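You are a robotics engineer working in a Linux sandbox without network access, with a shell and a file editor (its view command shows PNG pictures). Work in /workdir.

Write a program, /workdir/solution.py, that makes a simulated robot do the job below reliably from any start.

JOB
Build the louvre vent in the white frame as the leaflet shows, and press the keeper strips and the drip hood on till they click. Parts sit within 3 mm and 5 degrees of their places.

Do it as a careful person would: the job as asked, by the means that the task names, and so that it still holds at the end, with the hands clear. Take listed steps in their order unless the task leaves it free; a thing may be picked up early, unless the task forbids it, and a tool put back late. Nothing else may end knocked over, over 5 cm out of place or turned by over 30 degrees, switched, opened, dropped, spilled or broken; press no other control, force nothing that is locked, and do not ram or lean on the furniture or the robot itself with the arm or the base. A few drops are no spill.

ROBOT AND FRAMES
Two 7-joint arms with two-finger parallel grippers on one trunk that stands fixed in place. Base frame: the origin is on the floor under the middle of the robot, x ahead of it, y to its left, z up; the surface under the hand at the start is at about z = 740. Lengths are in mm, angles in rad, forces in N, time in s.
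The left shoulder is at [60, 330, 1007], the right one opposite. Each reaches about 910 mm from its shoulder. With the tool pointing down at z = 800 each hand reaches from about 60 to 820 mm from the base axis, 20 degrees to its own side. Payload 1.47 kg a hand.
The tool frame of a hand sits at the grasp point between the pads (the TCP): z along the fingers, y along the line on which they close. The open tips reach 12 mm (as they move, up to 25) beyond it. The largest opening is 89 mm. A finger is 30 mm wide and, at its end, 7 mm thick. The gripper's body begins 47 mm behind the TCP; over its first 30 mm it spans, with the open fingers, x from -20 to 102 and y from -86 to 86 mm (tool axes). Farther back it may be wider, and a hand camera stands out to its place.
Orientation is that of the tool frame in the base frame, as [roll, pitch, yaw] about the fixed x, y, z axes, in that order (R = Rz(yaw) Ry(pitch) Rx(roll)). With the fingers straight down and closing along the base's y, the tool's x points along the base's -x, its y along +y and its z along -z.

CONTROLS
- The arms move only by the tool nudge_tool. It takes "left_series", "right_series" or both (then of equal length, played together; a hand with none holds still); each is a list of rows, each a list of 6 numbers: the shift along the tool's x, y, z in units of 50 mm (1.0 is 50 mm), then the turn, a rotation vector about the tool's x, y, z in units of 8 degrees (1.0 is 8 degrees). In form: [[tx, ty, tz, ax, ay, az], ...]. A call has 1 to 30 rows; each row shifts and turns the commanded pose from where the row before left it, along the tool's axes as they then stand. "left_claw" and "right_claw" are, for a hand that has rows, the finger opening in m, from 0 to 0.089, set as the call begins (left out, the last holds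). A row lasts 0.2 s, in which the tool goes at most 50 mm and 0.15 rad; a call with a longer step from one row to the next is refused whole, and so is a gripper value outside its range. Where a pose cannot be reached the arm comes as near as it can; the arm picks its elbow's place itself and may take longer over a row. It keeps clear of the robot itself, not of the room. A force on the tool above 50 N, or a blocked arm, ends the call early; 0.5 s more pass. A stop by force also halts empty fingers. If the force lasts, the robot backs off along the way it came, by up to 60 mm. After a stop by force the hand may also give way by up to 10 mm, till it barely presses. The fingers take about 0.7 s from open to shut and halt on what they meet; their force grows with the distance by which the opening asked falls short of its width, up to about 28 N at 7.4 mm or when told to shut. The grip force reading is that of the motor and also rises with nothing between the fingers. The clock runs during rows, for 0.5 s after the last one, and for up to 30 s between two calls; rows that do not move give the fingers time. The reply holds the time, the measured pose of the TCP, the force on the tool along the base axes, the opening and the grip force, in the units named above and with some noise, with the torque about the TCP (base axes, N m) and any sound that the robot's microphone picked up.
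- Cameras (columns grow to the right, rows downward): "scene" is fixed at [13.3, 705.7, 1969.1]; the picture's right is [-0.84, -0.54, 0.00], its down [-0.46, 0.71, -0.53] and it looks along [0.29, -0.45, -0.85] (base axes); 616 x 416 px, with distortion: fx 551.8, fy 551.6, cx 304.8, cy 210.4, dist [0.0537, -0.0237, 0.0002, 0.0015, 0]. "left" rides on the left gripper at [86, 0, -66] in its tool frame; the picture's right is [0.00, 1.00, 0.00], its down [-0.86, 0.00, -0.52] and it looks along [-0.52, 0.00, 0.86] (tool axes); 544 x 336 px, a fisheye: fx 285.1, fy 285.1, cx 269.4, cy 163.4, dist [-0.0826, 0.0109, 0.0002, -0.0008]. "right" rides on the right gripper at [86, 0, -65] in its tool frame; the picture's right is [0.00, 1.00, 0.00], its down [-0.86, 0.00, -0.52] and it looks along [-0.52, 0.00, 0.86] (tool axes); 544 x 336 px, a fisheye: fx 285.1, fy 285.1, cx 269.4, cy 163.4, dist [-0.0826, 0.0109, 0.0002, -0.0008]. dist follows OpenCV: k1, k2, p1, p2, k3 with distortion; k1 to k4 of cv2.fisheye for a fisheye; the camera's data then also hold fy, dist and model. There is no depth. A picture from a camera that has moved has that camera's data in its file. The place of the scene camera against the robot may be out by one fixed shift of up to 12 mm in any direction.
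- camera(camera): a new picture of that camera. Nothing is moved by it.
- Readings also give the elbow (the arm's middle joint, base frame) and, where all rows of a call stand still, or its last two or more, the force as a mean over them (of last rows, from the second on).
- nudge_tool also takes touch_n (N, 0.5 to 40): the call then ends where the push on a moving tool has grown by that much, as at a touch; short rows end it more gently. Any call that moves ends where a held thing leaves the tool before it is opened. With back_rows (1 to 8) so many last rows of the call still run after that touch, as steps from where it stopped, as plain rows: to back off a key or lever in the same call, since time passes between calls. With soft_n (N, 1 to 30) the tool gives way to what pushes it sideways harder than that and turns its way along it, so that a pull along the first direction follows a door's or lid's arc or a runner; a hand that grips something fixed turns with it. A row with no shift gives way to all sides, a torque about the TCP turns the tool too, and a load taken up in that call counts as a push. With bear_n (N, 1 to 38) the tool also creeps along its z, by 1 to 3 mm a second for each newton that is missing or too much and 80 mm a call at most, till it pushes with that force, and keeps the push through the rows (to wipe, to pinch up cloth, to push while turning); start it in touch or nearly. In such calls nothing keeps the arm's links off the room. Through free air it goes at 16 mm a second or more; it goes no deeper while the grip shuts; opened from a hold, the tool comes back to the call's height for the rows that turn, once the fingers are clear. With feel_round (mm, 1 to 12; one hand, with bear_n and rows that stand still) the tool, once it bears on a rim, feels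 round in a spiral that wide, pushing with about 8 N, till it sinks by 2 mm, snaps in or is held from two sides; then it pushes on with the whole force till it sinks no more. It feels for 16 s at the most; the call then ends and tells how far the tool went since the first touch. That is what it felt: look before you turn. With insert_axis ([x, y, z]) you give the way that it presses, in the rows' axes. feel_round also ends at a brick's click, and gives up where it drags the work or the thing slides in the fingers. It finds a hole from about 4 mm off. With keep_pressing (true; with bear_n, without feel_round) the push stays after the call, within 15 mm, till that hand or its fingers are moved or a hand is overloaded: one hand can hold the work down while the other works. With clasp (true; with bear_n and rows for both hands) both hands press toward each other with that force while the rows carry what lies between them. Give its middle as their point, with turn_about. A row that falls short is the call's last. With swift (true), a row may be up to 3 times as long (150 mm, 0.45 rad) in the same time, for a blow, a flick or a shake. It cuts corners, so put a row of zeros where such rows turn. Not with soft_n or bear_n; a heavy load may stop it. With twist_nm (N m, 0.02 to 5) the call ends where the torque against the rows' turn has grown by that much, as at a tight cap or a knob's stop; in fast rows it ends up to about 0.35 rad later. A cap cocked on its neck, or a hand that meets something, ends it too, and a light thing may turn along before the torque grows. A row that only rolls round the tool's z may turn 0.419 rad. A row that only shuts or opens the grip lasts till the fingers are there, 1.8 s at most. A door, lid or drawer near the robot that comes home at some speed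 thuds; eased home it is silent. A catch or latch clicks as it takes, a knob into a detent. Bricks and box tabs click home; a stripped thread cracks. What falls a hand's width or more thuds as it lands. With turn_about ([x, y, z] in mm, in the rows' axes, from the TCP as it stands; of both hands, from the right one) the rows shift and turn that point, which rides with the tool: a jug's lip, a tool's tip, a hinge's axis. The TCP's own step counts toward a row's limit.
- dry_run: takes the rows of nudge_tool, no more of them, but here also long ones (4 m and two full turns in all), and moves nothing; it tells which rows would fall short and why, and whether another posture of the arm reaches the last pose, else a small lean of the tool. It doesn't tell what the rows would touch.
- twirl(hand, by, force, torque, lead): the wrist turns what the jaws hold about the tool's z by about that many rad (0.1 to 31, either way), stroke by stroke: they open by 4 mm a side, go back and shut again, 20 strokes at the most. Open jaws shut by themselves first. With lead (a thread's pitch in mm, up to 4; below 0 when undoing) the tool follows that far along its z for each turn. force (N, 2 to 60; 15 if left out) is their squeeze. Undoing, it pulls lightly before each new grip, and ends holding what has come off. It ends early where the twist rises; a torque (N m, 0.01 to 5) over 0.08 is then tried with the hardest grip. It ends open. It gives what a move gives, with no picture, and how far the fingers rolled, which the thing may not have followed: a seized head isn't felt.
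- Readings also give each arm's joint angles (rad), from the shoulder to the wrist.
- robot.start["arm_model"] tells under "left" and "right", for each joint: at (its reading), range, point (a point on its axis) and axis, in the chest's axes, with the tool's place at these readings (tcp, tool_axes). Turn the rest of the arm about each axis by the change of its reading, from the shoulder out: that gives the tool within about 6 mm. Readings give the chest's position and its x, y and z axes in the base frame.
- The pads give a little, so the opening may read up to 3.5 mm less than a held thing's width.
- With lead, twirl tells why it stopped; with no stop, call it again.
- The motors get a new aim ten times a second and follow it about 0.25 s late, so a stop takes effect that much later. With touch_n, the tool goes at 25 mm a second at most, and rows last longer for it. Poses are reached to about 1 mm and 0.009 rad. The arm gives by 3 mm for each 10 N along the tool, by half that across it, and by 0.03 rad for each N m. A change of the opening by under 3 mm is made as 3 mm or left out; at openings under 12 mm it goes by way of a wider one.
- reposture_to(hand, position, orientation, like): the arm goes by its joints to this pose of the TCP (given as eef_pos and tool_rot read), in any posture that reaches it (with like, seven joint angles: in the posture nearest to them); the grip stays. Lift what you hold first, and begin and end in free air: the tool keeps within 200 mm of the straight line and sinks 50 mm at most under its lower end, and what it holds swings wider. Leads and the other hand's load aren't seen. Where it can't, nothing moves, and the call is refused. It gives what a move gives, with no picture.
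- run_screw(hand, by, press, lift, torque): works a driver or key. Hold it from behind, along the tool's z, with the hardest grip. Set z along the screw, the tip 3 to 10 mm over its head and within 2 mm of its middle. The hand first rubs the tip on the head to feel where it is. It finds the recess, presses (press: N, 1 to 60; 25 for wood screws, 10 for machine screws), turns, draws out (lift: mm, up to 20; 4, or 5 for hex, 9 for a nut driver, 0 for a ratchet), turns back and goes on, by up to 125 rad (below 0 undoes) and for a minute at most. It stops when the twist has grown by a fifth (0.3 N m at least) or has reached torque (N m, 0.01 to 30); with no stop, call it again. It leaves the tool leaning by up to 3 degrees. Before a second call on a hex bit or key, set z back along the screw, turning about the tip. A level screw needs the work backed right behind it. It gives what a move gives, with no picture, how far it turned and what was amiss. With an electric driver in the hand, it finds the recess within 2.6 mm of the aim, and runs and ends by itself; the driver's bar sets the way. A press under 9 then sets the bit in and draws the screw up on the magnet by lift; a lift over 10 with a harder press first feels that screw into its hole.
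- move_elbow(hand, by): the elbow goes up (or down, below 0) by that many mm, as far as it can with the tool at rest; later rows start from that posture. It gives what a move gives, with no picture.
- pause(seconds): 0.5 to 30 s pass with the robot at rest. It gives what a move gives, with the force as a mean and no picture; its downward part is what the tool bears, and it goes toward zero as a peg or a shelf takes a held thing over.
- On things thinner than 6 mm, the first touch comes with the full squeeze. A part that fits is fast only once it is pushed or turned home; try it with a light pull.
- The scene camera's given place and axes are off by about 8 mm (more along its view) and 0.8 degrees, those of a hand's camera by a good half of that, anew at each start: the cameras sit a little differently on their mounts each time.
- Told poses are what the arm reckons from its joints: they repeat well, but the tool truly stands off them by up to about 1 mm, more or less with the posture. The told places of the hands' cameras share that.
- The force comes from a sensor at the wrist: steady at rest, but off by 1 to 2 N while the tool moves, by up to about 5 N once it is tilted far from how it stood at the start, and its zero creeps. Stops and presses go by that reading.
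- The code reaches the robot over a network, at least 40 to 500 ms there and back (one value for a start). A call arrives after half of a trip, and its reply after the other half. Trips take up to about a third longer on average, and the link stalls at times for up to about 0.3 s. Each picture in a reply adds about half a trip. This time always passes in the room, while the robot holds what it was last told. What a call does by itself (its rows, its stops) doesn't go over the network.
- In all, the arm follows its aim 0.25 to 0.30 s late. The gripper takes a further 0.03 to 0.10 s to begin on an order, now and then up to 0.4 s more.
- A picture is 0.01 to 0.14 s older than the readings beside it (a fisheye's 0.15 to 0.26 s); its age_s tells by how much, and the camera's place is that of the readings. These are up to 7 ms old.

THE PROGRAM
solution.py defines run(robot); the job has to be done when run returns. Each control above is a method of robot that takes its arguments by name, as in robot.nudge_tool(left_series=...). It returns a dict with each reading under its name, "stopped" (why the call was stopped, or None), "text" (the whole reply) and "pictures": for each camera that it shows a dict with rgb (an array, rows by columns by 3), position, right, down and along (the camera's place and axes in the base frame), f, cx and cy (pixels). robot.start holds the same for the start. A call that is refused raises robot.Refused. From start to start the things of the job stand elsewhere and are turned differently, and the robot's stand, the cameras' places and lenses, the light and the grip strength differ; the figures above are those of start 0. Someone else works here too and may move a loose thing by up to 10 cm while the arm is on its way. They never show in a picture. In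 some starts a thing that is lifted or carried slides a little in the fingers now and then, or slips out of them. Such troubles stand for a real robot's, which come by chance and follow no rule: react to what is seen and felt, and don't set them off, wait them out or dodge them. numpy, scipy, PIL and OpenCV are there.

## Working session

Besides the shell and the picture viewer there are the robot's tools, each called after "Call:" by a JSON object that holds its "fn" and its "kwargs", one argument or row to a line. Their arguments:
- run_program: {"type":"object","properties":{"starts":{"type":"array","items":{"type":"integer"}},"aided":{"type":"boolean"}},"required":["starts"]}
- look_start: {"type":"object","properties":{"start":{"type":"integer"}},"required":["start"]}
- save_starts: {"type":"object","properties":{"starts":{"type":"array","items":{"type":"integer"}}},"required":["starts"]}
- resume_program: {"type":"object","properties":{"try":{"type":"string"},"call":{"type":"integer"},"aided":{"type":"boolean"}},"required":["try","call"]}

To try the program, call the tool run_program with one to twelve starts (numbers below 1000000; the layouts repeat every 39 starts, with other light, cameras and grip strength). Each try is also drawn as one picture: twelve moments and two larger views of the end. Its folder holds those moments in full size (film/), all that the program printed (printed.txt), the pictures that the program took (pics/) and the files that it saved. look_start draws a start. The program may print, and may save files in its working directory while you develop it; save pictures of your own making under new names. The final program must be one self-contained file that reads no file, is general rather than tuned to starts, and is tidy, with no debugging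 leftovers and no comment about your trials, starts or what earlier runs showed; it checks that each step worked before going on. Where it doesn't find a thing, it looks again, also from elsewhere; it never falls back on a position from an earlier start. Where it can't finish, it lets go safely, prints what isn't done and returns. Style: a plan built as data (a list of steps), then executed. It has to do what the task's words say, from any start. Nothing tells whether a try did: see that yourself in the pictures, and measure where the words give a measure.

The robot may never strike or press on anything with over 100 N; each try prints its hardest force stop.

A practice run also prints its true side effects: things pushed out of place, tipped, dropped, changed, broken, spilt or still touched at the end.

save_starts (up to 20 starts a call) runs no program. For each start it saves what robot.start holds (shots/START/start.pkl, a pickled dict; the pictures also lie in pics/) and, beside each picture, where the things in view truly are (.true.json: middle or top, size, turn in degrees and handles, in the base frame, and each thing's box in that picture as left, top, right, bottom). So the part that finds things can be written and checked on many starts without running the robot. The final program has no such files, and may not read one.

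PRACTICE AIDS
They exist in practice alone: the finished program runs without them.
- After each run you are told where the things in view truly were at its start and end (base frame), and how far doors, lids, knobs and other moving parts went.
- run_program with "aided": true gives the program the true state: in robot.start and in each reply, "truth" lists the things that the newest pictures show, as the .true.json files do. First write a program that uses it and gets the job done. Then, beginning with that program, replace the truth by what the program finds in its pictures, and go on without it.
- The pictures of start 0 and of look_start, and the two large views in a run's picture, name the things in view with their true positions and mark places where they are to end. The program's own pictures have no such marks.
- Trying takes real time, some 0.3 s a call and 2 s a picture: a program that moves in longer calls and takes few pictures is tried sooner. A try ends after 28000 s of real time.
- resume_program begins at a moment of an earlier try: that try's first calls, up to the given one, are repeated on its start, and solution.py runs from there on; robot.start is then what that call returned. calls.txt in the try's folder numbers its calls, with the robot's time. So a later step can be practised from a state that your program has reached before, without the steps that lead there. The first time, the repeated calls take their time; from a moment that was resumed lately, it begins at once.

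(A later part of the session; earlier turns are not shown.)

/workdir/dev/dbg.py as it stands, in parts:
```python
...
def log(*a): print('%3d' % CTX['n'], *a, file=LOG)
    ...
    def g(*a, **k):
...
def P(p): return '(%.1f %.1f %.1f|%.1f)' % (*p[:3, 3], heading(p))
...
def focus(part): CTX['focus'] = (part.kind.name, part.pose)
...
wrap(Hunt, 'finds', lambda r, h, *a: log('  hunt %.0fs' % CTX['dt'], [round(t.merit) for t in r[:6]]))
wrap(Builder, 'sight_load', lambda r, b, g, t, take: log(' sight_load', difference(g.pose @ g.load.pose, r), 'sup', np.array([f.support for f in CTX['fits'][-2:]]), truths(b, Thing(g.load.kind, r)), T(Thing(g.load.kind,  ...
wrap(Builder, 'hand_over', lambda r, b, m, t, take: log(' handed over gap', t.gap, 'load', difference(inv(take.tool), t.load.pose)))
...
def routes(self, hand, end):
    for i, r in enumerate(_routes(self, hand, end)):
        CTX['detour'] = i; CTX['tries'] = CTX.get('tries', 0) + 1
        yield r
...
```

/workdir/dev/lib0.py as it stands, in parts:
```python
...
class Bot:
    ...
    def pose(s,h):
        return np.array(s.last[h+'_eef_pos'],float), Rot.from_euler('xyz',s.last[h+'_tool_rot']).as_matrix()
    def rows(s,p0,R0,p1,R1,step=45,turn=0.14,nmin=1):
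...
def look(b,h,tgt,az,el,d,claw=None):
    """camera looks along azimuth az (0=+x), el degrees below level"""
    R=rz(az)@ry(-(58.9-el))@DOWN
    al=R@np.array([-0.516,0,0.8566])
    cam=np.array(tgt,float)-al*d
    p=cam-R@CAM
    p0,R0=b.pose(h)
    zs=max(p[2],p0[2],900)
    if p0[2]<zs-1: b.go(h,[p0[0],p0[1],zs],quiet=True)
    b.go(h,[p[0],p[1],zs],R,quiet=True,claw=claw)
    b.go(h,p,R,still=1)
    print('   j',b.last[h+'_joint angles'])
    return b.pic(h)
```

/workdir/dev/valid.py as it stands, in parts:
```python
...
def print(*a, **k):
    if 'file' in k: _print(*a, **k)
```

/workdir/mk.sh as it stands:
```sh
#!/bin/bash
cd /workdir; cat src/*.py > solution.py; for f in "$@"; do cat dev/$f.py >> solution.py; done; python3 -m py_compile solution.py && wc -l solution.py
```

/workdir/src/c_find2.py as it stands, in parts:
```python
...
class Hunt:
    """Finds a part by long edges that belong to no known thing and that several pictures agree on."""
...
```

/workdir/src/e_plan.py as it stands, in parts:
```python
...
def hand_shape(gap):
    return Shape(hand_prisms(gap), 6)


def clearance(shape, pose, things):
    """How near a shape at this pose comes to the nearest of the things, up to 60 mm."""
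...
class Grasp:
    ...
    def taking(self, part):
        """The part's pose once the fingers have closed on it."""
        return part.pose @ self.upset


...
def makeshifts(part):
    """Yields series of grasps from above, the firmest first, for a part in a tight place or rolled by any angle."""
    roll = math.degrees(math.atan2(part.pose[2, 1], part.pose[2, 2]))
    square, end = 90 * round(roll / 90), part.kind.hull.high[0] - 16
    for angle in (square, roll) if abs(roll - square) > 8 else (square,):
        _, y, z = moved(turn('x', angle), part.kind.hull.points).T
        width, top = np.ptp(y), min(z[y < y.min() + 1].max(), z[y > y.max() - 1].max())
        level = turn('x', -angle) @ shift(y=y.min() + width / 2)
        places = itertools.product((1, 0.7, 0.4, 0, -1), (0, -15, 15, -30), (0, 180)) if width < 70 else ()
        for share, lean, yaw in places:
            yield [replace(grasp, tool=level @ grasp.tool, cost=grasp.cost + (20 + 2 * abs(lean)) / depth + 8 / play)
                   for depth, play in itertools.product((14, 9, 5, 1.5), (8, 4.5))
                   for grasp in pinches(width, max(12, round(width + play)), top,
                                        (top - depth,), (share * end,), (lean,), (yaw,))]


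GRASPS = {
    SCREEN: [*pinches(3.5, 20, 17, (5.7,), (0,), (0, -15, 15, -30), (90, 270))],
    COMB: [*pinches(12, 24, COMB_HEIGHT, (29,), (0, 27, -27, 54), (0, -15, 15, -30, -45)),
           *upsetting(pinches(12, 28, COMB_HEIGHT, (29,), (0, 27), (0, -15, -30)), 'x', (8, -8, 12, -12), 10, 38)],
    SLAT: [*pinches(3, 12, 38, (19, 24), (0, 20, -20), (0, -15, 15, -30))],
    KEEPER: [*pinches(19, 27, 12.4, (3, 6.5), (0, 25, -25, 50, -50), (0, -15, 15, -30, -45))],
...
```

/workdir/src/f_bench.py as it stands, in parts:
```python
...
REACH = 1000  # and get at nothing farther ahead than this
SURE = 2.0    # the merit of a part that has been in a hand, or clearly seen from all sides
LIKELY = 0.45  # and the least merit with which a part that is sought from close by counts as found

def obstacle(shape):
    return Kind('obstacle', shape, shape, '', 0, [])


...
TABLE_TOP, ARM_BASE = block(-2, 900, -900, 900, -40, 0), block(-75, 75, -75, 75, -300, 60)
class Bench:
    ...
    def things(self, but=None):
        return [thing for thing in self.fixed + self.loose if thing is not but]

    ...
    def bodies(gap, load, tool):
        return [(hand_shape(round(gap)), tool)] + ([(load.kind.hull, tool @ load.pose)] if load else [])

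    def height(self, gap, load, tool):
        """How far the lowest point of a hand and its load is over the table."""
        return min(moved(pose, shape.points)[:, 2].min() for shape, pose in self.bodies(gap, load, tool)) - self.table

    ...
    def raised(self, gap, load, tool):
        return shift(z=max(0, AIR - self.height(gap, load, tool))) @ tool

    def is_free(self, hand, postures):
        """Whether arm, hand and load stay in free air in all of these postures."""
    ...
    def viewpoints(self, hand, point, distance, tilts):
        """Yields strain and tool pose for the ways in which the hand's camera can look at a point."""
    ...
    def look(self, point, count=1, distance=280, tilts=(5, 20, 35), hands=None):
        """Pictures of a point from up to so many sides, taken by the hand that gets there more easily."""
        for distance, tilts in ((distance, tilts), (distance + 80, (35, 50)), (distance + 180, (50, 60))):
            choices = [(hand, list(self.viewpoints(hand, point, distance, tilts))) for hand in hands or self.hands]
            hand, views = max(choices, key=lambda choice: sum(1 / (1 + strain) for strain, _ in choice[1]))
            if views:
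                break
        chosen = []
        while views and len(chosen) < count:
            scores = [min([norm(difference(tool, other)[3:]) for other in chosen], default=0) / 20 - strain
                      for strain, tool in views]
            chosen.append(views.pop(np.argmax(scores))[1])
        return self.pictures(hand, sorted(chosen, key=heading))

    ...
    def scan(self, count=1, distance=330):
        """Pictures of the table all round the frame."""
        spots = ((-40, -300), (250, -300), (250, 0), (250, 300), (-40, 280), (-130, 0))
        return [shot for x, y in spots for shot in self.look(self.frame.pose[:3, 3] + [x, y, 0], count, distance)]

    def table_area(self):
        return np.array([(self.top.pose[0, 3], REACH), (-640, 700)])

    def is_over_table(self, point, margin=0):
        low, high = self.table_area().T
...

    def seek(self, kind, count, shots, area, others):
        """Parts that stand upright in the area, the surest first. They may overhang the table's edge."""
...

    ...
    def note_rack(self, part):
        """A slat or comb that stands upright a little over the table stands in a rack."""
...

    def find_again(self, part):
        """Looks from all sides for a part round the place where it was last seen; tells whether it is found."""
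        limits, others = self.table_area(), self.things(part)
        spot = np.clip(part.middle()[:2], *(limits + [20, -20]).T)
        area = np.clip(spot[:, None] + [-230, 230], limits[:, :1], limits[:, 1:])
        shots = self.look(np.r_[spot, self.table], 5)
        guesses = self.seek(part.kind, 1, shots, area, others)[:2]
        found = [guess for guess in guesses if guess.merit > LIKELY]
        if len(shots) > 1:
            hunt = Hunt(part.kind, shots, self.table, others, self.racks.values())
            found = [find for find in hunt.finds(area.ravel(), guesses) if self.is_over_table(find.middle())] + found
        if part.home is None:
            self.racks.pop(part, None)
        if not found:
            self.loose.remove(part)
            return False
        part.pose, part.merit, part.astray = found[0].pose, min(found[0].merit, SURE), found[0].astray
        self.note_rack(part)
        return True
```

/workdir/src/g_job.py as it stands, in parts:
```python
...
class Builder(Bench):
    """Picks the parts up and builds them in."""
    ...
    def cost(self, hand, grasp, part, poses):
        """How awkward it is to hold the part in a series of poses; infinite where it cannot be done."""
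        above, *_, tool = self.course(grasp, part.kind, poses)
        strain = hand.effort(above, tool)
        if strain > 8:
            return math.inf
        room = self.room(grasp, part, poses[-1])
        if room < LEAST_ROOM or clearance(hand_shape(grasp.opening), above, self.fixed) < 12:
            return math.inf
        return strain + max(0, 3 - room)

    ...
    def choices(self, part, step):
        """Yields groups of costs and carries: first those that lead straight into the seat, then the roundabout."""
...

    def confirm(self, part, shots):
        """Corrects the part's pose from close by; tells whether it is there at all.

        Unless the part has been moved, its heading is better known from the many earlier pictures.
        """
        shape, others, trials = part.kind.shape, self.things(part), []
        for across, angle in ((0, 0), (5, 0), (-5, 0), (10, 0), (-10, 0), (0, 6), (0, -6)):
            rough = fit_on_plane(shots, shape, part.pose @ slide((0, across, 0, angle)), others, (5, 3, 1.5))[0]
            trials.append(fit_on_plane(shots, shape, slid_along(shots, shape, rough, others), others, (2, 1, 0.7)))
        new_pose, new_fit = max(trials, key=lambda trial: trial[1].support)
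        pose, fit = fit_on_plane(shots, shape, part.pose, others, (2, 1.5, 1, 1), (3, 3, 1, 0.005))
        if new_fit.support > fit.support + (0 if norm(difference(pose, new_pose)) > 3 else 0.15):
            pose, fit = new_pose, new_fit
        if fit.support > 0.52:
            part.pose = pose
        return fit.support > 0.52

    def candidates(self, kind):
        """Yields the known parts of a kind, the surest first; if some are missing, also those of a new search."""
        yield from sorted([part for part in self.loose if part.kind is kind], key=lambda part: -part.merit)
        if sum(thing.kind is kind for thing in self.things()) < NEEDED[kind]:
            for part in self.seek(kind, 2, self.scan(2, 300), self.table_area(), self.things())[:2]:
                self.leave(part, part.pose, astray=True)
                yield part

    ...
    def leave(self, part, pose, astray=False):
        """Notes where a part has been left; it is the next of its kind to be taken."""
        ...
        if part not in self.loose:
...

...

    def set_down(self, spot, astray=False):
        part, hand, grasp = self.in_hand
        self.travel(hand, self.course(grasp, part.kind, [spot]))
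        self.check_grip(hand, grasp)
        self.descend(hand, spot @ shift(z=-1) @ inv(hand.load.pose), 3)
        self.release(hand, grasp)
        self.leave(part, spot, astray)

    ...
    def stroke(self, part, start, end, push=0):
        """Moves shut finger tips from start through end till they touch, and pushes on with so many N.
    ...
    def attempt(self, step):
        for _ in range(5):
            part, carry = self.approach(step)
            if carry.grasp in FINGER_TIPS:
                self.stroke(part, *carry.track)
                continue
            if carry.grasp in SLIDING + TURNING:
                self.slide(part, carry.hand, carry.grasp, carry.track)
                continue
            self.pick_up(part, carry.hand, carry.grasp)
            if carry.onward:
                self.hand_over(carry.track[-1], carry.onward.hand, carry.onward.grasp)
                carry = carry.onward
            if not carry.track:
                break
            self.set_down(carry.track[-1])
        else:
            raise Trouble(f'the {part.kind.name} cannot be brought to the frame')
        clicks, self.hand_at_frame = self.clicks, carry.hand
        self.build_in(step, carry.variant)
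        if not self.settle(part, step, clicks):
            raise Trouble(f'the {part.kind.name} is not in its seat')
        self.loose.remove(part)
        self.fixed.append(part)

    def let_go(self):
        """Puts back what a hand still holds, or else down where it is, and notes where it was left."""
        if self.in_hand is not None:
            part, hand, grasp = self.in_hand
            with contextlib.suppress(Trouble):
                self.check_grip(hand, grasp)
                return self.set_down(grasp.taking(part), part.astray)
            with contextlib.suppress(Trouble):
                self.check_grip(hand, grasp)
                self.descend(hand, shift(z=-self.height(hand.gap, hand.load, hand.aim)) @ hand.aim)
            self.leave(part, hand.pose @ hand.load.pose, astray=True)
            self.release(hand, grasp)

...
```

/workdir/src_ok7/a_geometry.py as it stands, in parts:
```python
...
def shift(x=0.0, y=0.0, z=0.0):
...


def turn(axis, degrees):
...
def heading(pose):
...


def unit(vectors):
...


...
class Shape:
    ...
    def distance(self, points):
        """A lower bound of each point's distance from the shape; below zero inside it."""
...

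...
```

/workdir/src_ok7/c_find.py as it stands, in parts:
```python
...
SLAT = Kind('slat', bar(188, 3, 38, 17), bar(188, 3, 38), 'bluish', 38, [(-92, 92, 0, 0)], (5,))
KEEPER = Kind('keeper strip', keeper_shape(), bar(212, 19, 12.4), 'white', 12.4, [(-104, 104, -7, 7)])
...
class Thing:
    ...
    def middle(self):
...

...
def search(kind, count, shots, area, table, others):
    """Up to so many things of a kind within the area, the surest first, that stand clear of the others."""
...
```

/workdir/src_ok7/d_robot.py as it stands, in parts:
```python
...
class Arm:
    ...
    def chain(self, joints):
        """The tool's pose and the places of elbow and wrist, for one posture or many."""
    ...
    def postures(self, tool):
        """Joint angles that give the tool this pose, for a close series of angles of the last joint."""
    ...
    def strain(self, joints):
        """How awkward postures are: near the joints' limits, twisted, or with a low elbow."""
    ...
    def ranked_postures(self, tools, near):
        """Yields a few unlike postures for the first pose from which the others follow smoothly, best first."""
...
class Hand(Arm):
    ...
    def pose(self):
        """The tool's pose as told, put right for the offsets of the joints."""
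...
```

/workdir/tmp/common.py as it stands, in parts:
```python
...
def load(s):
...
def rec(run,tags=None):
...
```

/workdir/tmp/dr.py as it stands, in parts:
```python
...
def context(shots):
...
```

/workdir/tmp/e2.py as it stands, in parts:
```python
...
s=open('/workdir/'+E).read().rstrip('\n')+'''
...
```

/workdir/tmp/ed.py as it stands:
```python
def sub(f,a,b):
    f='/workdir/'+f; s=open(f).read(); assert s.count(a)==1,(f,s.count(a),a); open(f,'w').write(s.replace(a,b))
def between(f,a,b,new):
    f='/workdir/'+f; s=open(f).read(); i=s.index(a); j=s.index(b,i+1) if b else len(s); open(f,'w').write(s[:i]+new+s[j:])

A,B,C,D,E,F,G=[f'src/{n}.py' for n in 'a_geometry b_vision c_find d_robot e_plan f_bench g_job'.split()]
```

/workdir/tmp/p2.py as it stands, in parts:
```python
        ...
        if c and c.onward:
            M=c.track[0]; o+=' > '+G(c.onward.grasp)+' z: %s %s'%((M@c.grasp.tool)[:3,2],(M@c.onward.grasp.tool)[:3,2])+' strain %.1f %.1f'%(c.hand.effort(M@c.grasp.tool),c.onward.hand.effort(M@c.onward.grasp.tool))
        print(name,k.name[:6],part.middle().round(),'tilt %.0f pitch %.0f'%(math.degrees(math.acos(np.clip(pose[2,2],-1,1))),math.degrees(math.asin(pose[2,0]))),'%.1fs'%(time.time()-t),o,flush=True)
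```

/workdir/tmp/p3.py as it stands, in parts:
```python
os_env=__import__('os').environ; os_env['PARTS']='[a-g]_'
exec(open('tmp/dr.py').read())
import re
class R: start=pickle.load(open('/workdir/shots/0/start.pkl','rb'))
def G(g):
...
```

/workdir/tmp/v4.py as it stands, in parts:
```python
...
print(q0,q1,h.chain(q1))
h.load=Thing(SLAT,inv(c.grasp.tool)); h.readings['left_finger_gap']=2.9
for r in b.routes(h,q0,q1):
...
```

```bash
cd /workdir && cat > tmp/hm.py <<'EOF'
import re,glob,sys,numpy as np
rows={}
for f in sorted(sum([glob.glob(f'/workdir/runs/{r}_*/log.txt') for r in sys.argv[1:]],[])):
    m=None
    for l in open(f):
        if ' hunt ' in l: m=eval(l[l.index('['):])
        if 'find_again' in l and 'true' in l and m is not None:
            k=re.search(r'find_again (\w+) (\w+)',l); p=np.array(re.search(r'\[(.*?)\]',l)[1].split(),float); t=np.array(eval(re.search(r'true (\[.*?\])',l)[1]))
            if k[1]=='True' and m: rows.setdefault((k[2],bool(np.linalg.norm(p-t)<5)),[]).append((m[0],round(float(np.linalg.norm(p-t)))) if np.linalg.norm(p-t)>=5 else m[0])
            m=None
for k in sorted(rows): print(k,sorted(rows[k]))
EOF
python3 tmp/hm.py 048 049; awk '/^567/||/^570/' runs/049_start24/log.txt | cut -c1-260 | head; grep -c "no free way" runs/04[789]_*/log.txt | grep -v ":0"; grep -h REFUSED runs/04[789]_*/log.txt | cut -c1-30,130-330 | sort | uniq -c | sort -rn | head -8
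```

```text
('comb', False) [(53, 519)]
('comb', True) [405, 424, 492, 499, 527, 559, 594, 676, 681, 693, 758, 769, 778, 815, 836, 868]
('drip', True) [300, 344, 399, 409]
('keeper', True) [414, 426, 439, 446, 447, 457, 481, 735, 769]
('screen', True) [254, 671, 677, 683, 789, 901, 926]
('slat', False) [(51, 217), (52, 733), (100, 23), (104, 27), (131, 12), (133, 58), (133, 59), (141, 20), (174, 7), (175, 11)]
('slat', True) [93, 119, 119, 135, 139, 145, 151, 157, 164, 170, 170, 171, 173, 175, 178, 178, 178, 180, 180, 182, 182, 187, 187, 187, 188, 190, 195, 195, 200, 201, 204, 207, 212, 213, 214, 215, 221, 224, 225, 225, 228, 231, 234, 235, 236, 237, 238, 238, 238, 240, 242, 246, 249, 252, 264, 264, 276, 279, 280, 307, 310, 320, 323, 366, 372]
567  handed over gap 19.2 load [ 0.37 -0.   -0.15  0.    0.01  0.  ]
567    TROUBLE in swing_to the left hand finds no free way
567    TROUBLE in swing_to the left hand finds no free way
570 == press a keeper strip onto the left comb t 1144.6
570    TROUBLE in swing_to the left hand finds no free way
570    TROUBLE in swing_to the left hand finds no free way
570    TROUBLE in swing_to the left hand finds no free way
570    TROUBLE in swing_to the left hand finds no free way
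570    TROUBLE in swing_to the left hand finds no free way
570 search keeper strip 0 0.0s 
runs/048_start4/log.txt:92
runs/049_start24/log.txt:7
     52 1331     REFUSED left [ 1.27 -there; nothing moved
     30 1330     REFUSED left [ 0.7  -there; nothing moved
     29 1371     REFUSED left [ 1.18  there; nothing moved
     20 698     REFUSED left [ 1.49  0here; nothing moved
     20 632     REFUSED right [ 0.17  there; nothing moved
     17 653     REFUSED right [ 1.4   there; nothing moved
     17 1325     REFUSED right [1.27 0 nothing moved
     16 1111     REFUSED left [ 1.16  there; nothing moved
```

```bash
cd /workdir && cat > tmp/nf.py <<'EOF'
os_env=__import__('os').environ; os_env['PARTS']='[a-g]_'
exec(open('tmp/dr.py').read())
class R: start=pickle.load(open('/workdir/shots/0/start.pkl','rb'))
S=[s for s in rec('049_start24',['sight_load']) if 550<s.n<562]; sh=S[0]; P=sh.focus.pose
b=Builder(R); b.fixed=list(sh.fixed); b.frame=b.fixed[0]; b.top=Thing(TABLE_TOP,b.frame.pose@shift(-199))
right,left=b.hands
def put(h,j,gap):
    T=h.chain(j)[0]; r=h.readings; r[h.side+'_joint angles']=j; r[h.side+'_eef_pos']=T[:3,3]; r[h.side+'_tool_rot']=Rotation.from_matrix(T[:3,:3]).as_euler('xyz'); r[h.side+'_finger_gap']=gap; h.aim=T
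take=[g for g in GRASPS[KEEPER] if abs(g.tool[0,3]-50)<1 and abs(g.tool[2,3]-28)<1 and abs(heading(g.tool))<1][0]
put(right,next(right.ranked_postures([P@take.tool],sh.joints)),19); right.load=Thing(KEEPER,inv(take.tool))
for yaw in (0,180):
  give=P@shift(0,0,-16)@turn('z',yaw)
  for back in (75,130):
    for j in list(left.ranked_postures([give@shift(z=-back)],left.rest))[:3]:
        put(left,j,27)
        tall=b.fixed+[Thing(obstacle(s),p) for s,p in b.bodies(19,right.load,right.pose)]
        print(yaw,back,j,'strain %.1f'%left.strain(j))
        for route in b.routes(left,left.rest):
            Q=np.vstack([np.linspace(a,c,16)[1:] for a,c in zip([left.joints,*route],route)]); o=[]
            for tool,e,w in zip(*left.chain(Q)):
                links=np.vstack([np.linspace(e,w,5),np.linspace(w,(tool@shift(z=-150))[:3,3],3)])
                o.append([b.height(27,None,tool),links[:,2].min()-740,min(t.distance(links).min() for t in tall),clearance(hand_shape(27),tool,tall)])
            print('     ',np.min(o,0),b.is_free(left,Q))
EOF
python3 tmp/nf.py | head -70
```

```text
0 75 [ 0.15  0.09 -0.24  2.52  1.46  1.77 -0.29] strain 0.7
      [163.03 254.67 147.03  60.  ] True
      [165.62 252.6  144.92  60.  ] True
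      [168.51 255.01 149.1   60.  ] True
      [174.22 260.13 151.34  60.  ] True
      [178.79 263.89 156.09  60.  ] True
      [186.4  270.41 159.29  60.  ] True
      [163.03 254.67 147.03  60.  ] True
0 75 [-1.21  0.21  1.15  2.53  1.37  1.58 -0.27] strain 1.1
      [120.18 239.89 140.79  60.  ] True
      [144.17 244.07 137.65  60.  ] True
      [133.64 241.21 137.85  60.  ] True
      [154.85 245.59 139.44  60.  ] True
      [149.96 243.92 140.18  60.  ] True
      [160.46 248.55 141.99  60.  ] True
      [120.18 239.89 140.79  60.  ] True
0 75 [-1.52  0.93  1.54  2.58  0.96  0.95 -0.04] strain 1.2
      [ 18.66 156.53 132.15  31.35] False
      [ 72.39 199.89 129.09  46.63] False
      [ 39.83 169.7  126.08  33.25] False
      [ 64.01 188.19 128.96  38.19] False
      [ 48.45 174.21 128.88  38.07] False
      [ 61.14 183.28 132.38  43.83] False
      [ 18.66 156.53 132.15  31.35] False
0 130 [-0.66  0.16  0.42  2.47  1.28  1.78 -0.29] strain 0.6
      [144.35 245.26 188.15  60.  ] True
      [156.15 244.5  184.71  60.  ] True
      [157.47 245.78 186.23  60.  ] True
      [163.1  250.73 187.21  60.  ] True
      [165.16 252.7  189.69  60.  ] True
      [171.69 258.4  191.79  60.  ] True
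      [144.35 245.26 188.15  60.  ] True
0 130 [ 0.14  0.16 -0.39  2.46  1.34  1.89 -0.32] strain 0.6
      [156.9  249.05 190.29  60.  ] True
      [159.77 247.   183.6   60.  ] True
      [162.64 249.52 184.84  60.  ] True
      [168.28 254.48 184.78  60.  ] True
      [172.93 258.32 187.23  60.  ] True
      [180.33 264.73 188.46  60.  ] True
      [156.9  249.05 190.29  60.  ] True
0 130 [-1.42  0.38  1.22  2.48  1.16  1.53 -0.22] strain 1.0
      [ 96.26 224.33 188.64  60.  ] True
      [116.63 232.51 181.32  60.  ] True
      [107.98 226.61 181.93  60.  ] True
      [131.16 235.29 184.07  60.  ] True
      [123.66 231.84 186.04  60.  ] True
      [139.78 236.29 189.73  60.  ] True
      [ 96.26 224.33 188.64  60.  ] True
180 75 [ 0.41  0.1  -0.5   2.52  1.47  1.8   2.85] strain 2.4
      [196.29 254.33 146.88  60.  ] True
      [194.59 252.45 144.93  60.  ] True
      [197.25 254.82 149.13  60.  ] True
      [202.7  259.85 151.24  60.  ] True
      [206.98 263.68 156.06  60.  ] True
      [214.12 270.32 159.4   60.  ] True
      [196.29 254.33 146.88  60.  ] True
180 75 [-1.18  0.2   1.12  2.52  1.38  1.59  2.87] strain 3.1
      [158.07 240.76 140.76  60.  ] True
      [180.5  244.18 137.8   60.  ] True
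      [171.91 241.78 138.33  60.  ] True
      [187.9  246.72 140.26  60.  ] True
      [185.77 244.9  140.93  60.  ] True
      [190.96 249.68 142.84  60.  ] True
      [158.07 240.76 140.76  60.  ] True
180 75 [ 1.27  0.51 -1.43  2.52  1.67  2.21  2.85] strain 3.3
      [177.91 236.02 138.12  60.  ] True
      [184.2  242.01 137.72  60.  ] True
      [184.04 241.49 139.62  60.  ] True
      [188.31 245.29 141.41  60.  ] True
      [190.16 246.41 143.87  60.  ] True
```

```bash
cd /workdir && cat > tmp/e4.py <<'EOF'
exec(open('/workdir/tmp/ed.py').read()); C2='src/c_find2.py'
between(F,'        tool = hand.chain(middle)[0]\n        inward','        yield [hand.rest, end]','''        for tool in hand.chain(np.array([middle, hand.joints, end]))[0]:
            inward = unit((hand.shoulder - tool[:3, 3]) * [1, 1, 0])
            for up, back in ((60, 0), (60, 80), (140, 80), (140, 170), (220, 220)):
                options = hand.postures(shift(*inward * back) @ shift(z=up) @ self.raised(hand.gap, hand.load, tool))
                if len(options):
                    yield [options[norm(options - middle, axis=1).argmin()], end]
''')
EOF
python3 tmp/e4.py; python3 tmp/nf.py | grep -A16 "\[-1.52" | head -20; grep -h REFUSED runs/049_*/log.txt | cut -c1-400 | awk '{print substr($0, index($0,"->"))}' | cut -c45-260 | sort | uniq -c | sort -rn | head -5
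```

```text
0 75 [-1.52  0.93  1.54  2.58  0.96  0.95 -0.04] strain 1.2
      [ 18.66 156.53 132.15  31.35] False
      [ 72.39 199.89 129.09  46.63] False
      [ 39.83 169.7  126.08  33.25] False
      [ 64.01 188.19 128.96  38.19] False
      [ 48.45 174.21 128.88  38.07] False
      [ 61.14 183.28 132.38  43.83] False
      [ 35.65 177.3  137.38  41.15] False
      [ 75.6  174.58 116.48  19.25] False
      [ 92.83 192.41 121.21  30.75] True
      [ 63.11 166.66 123.02  24.03] False
      [ 70.29 173.35 126.25  30.04] False
      [ 71.53 203.02 144.39  60.  ] False
      [ 61.28 193.97 142.93  52.76] False
      [ 85.14 210.53 147.15  60.  ] True
      [ 78.17 204.95 147.21  57.15] False
      [102.41 219.84 152.32  60.  ] True
      2 7] it found no way there; nothing moved
      2 1] it found no way there; nothing moved
      1 9] it found no way there; nothing moved
      1 8] it found no way there; nothing moved
```

```bash
cd /workdir && cat > tmp/e5.py <<'EOF'
exec(open('/workdir/tmp/ed.py').read()); C2='src/c_find2.py'
sub(G,"        if strain > 8:\n","        if strain > 8 or abs(tool[2, 1]) > 0.75:\n")
between(F,'        for distance, tilts in ((distance, tilts)','        chosen = []','''        choices = {hand: [] for hand in hands or self.hands}
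        for distance, tilts in ((distance, tilts), (distance + 80, (35, 50)), (distance + 180, (50, 60))):
            for hand in choices if max(map(len, choices.values())) < count else ():
                choices[hand] += self.viewpoints(hand, point, distance, tilts)
        hand, views = max(choices.items(), key=lambda choice: sum(1 / (1 + strain) for strain, _ in choice[1]))
''')
sub(G,"    def set_down(self, spot, astray=False):","    def set_down(self, spot, astray=False):")
sub(G,"return self.set_down(grasp.taking(part), part.astray)","return self.set_down(grasp.taking(part), astray=True)")
sub(G,'''                self.stroke(part, *carry.track)
''','''                self.stroke(part, *carry.track)
                self.leave(part, carry.track[1] @ inv(carry.track[0]) @ part.pose, astray=True)
''')
sub(E,"(0, -15, 15, -30), (0, 180)) if width","(0, -15, 15, -30, -45), (0, 180)) if width")
# confirm moves to the bench
s=open('/workdir/'+G).read(); i=s.index('    def confirm(self'); j=s.index('    def candidates(self'); conf=s[i:j]; open('/workdir/'+G,'w').write(s[:i]+s[j:])
between(F,'    def find_again(self',None,conf+'''    def hunt(self, kind, shots, area, others):
        """The poses, however it lies, that a part may have within the area; the likeliest first."""
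        guesses = self.seek(kind, 1, shots, area, others)[:2]
        finds = Hunt(kind, shots, self.table, others, self.racks.values()).finds(area.ravel(), guesses) if shots else []
        return [find for find in finds + guesses if self.is_over_table(find.middle())]

    def hunt_near(self, part, point):
        """Looks from all sides at a point and hunts for the part round it; its neighbours may have been pushed."""
        limits = self.table_area()
        spot = np.r_[np.clip(point[:2], *(limits + [20, -20]).T), self.table]
        shots = self.look(spot, 5)
        for other in self.loose:
            if other is not part and not other.astray and other.kind is not SLAT and other.distance(spot) < 90:
                self.confirm(other, shots)
        area = np.clip(spot[:2, None] + [-230, 230], limits[:, :1], limits[:, 1:])
        return self.hunt(part.kind, shots, area, self.things(part))

    def find_again(self, part):
        """Looks for a part round the place where it was last seen; tells whether it is found."""
        found = []
        for offset in ((0, 0, 0), (100, 0, 0), (-100, 0, 0)):
            if all(find.merit < CLEAR for find in found):
                found += self.hunt_near(part, part.middle() + part.pose[:3, :3] @ offset)
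        if part.home is None:
            self.racks.pop(part, None)
        best = max(found, key=lambda find: find.merit, default=None)
        if best is None or best.merit < LIKELY:
            self.loose.remove(part)
            return False
        part.pose, part.merit, part.astray = best.pose, min(best.merit, SURE), best.astray
        self.note_rack(part)
        return True
''')
between(F,'SURE = 2.0','\n\ndef obstacle','''LIKELY = 0.45  # the least merit with which a part that is sought from close by counts as found
SURE = 2.0     # the merit of a part that has been in a hand, or seen from all sides
CLEAR = 140    # a hunt whose best find has less merit goes on from elsewhere
''')
sub(G,"self.seek(kind, 2, self.scan(2, 300), self.table_area(), self.things())[:2]:","self.hunt(kind, self.scan(2, 300), self.table_area(), self.things())[:2]:")
EOF
python3 tmp/e5.py && ./mk.sh && cat > tmp/w1.py <<'EOF'
os_env=__import__('os').environ; os_env['PARTS']='[a-g]_'
exec(open('tmp/dr.py').read())
class R: start=pickle.load(open('/workdir/shots/0/start.pkl','rb'))
for a in sys.argv[1:]:
    r,n,k=a.split(':'); S=rec(r); first=[x for x in S if x.tag=='look_over'][0].loose; FIRST=lambda sh:first
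    shots=[s for s in S if s.n<=int(n)][-12:]; print([(s.n,s.tag) for s in shots][::4])
    b=Builder(R); b.fixed=list(shots[0].fixed); b.frame=b.fixed[0]; b.table=b.frame.pose[2,3]; b.top=Thing(TABLE_TOP,b.frame.pose@shift(-199))
    b.loose=shots[0].loose; b.racks=dict(enumerate(context(shots)[1])); t=time.time()
    f=b.hunt(globals()[k],shots,b.table_area(),b.things())
    print(a,'%.0fs'%(time.time()-t),[(round(x.merit,2),x.middle().round().tolist()) for x in f[:5]],len(f))
EOF
export OMP_NUM_THREADS=1 OPENBLAS_NUM_THREADS=1; (python3 tmp/w1.py 049_start24:644:KEEPER 049_start24:644:SLAT & python3 tmp/w1.py 049_start1:240:COMB 049_start1:240:HOOD; wait)
```

```text
1860 solution.py
[(609, 'approach'), (623, 'approach'), (635, 'approach')]
049_start24:644:KEEPER 10s [(np.float64(357.1), [413.0, -96.0, 792.0]), (np.float64(340.32), [413.0, -96.0, 792.0]), (np.float64(340.22), [413.0, -96.0, 792.0]), (np.float64(338.68), [413.0, -96.0, 792.0]), (np.float64(338.33), [413.0, -96.0, 792.0])] 14
[(609, 'approach'), (623, 'approach'), (635, 'approach')]
049_start24:644:SLAT 8s [(np.float32(0.4), [592.0, 649.0, 764.0]), (np.float32(0.22), [521.0, 513.0, 764.0])] 2
[(205, 'approach'), (219, 'approach'), (231, 'approach')]
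049_start1:240:COMB 21s [(np.float64(284.09), [453.0, -46.0, 761.0]), (np.float64(281.38), [453.0, -46.0, 761.0]), (np.float32(0.31), [678.0, -603.0, 767.0]), (np.float32(0.27), [946.0, -589.0, 767.0])] 4
[(205, 'approach'), (219, 'approach'), (231, 'approach')]
049_start1:240:HOOD 10s [(np.float64(98.27), [476.0, -36.0, 762.0])] 1
```

```bash
cd /workdir && sed -i "s/^wrap(Builder, 'confirm', .*/wrap(Bench, 'confirm', lambda r, b, part, s: log(' confirm', part.kind.name, r, difference(CTX['was'], part.pose)[[0, 1, 2, 5]], 'sup', np.array([f.support for f in CTX['fits'][-14::2]]), '%.2f' % CTX['fits'][-1].support, CTX['fits'][-1].count), lambda b, part, s: CTX.update(was=part.pose))/" dev/dbg.py && ./mk.sh dbg falls
```

```text
1984 solution.py
```

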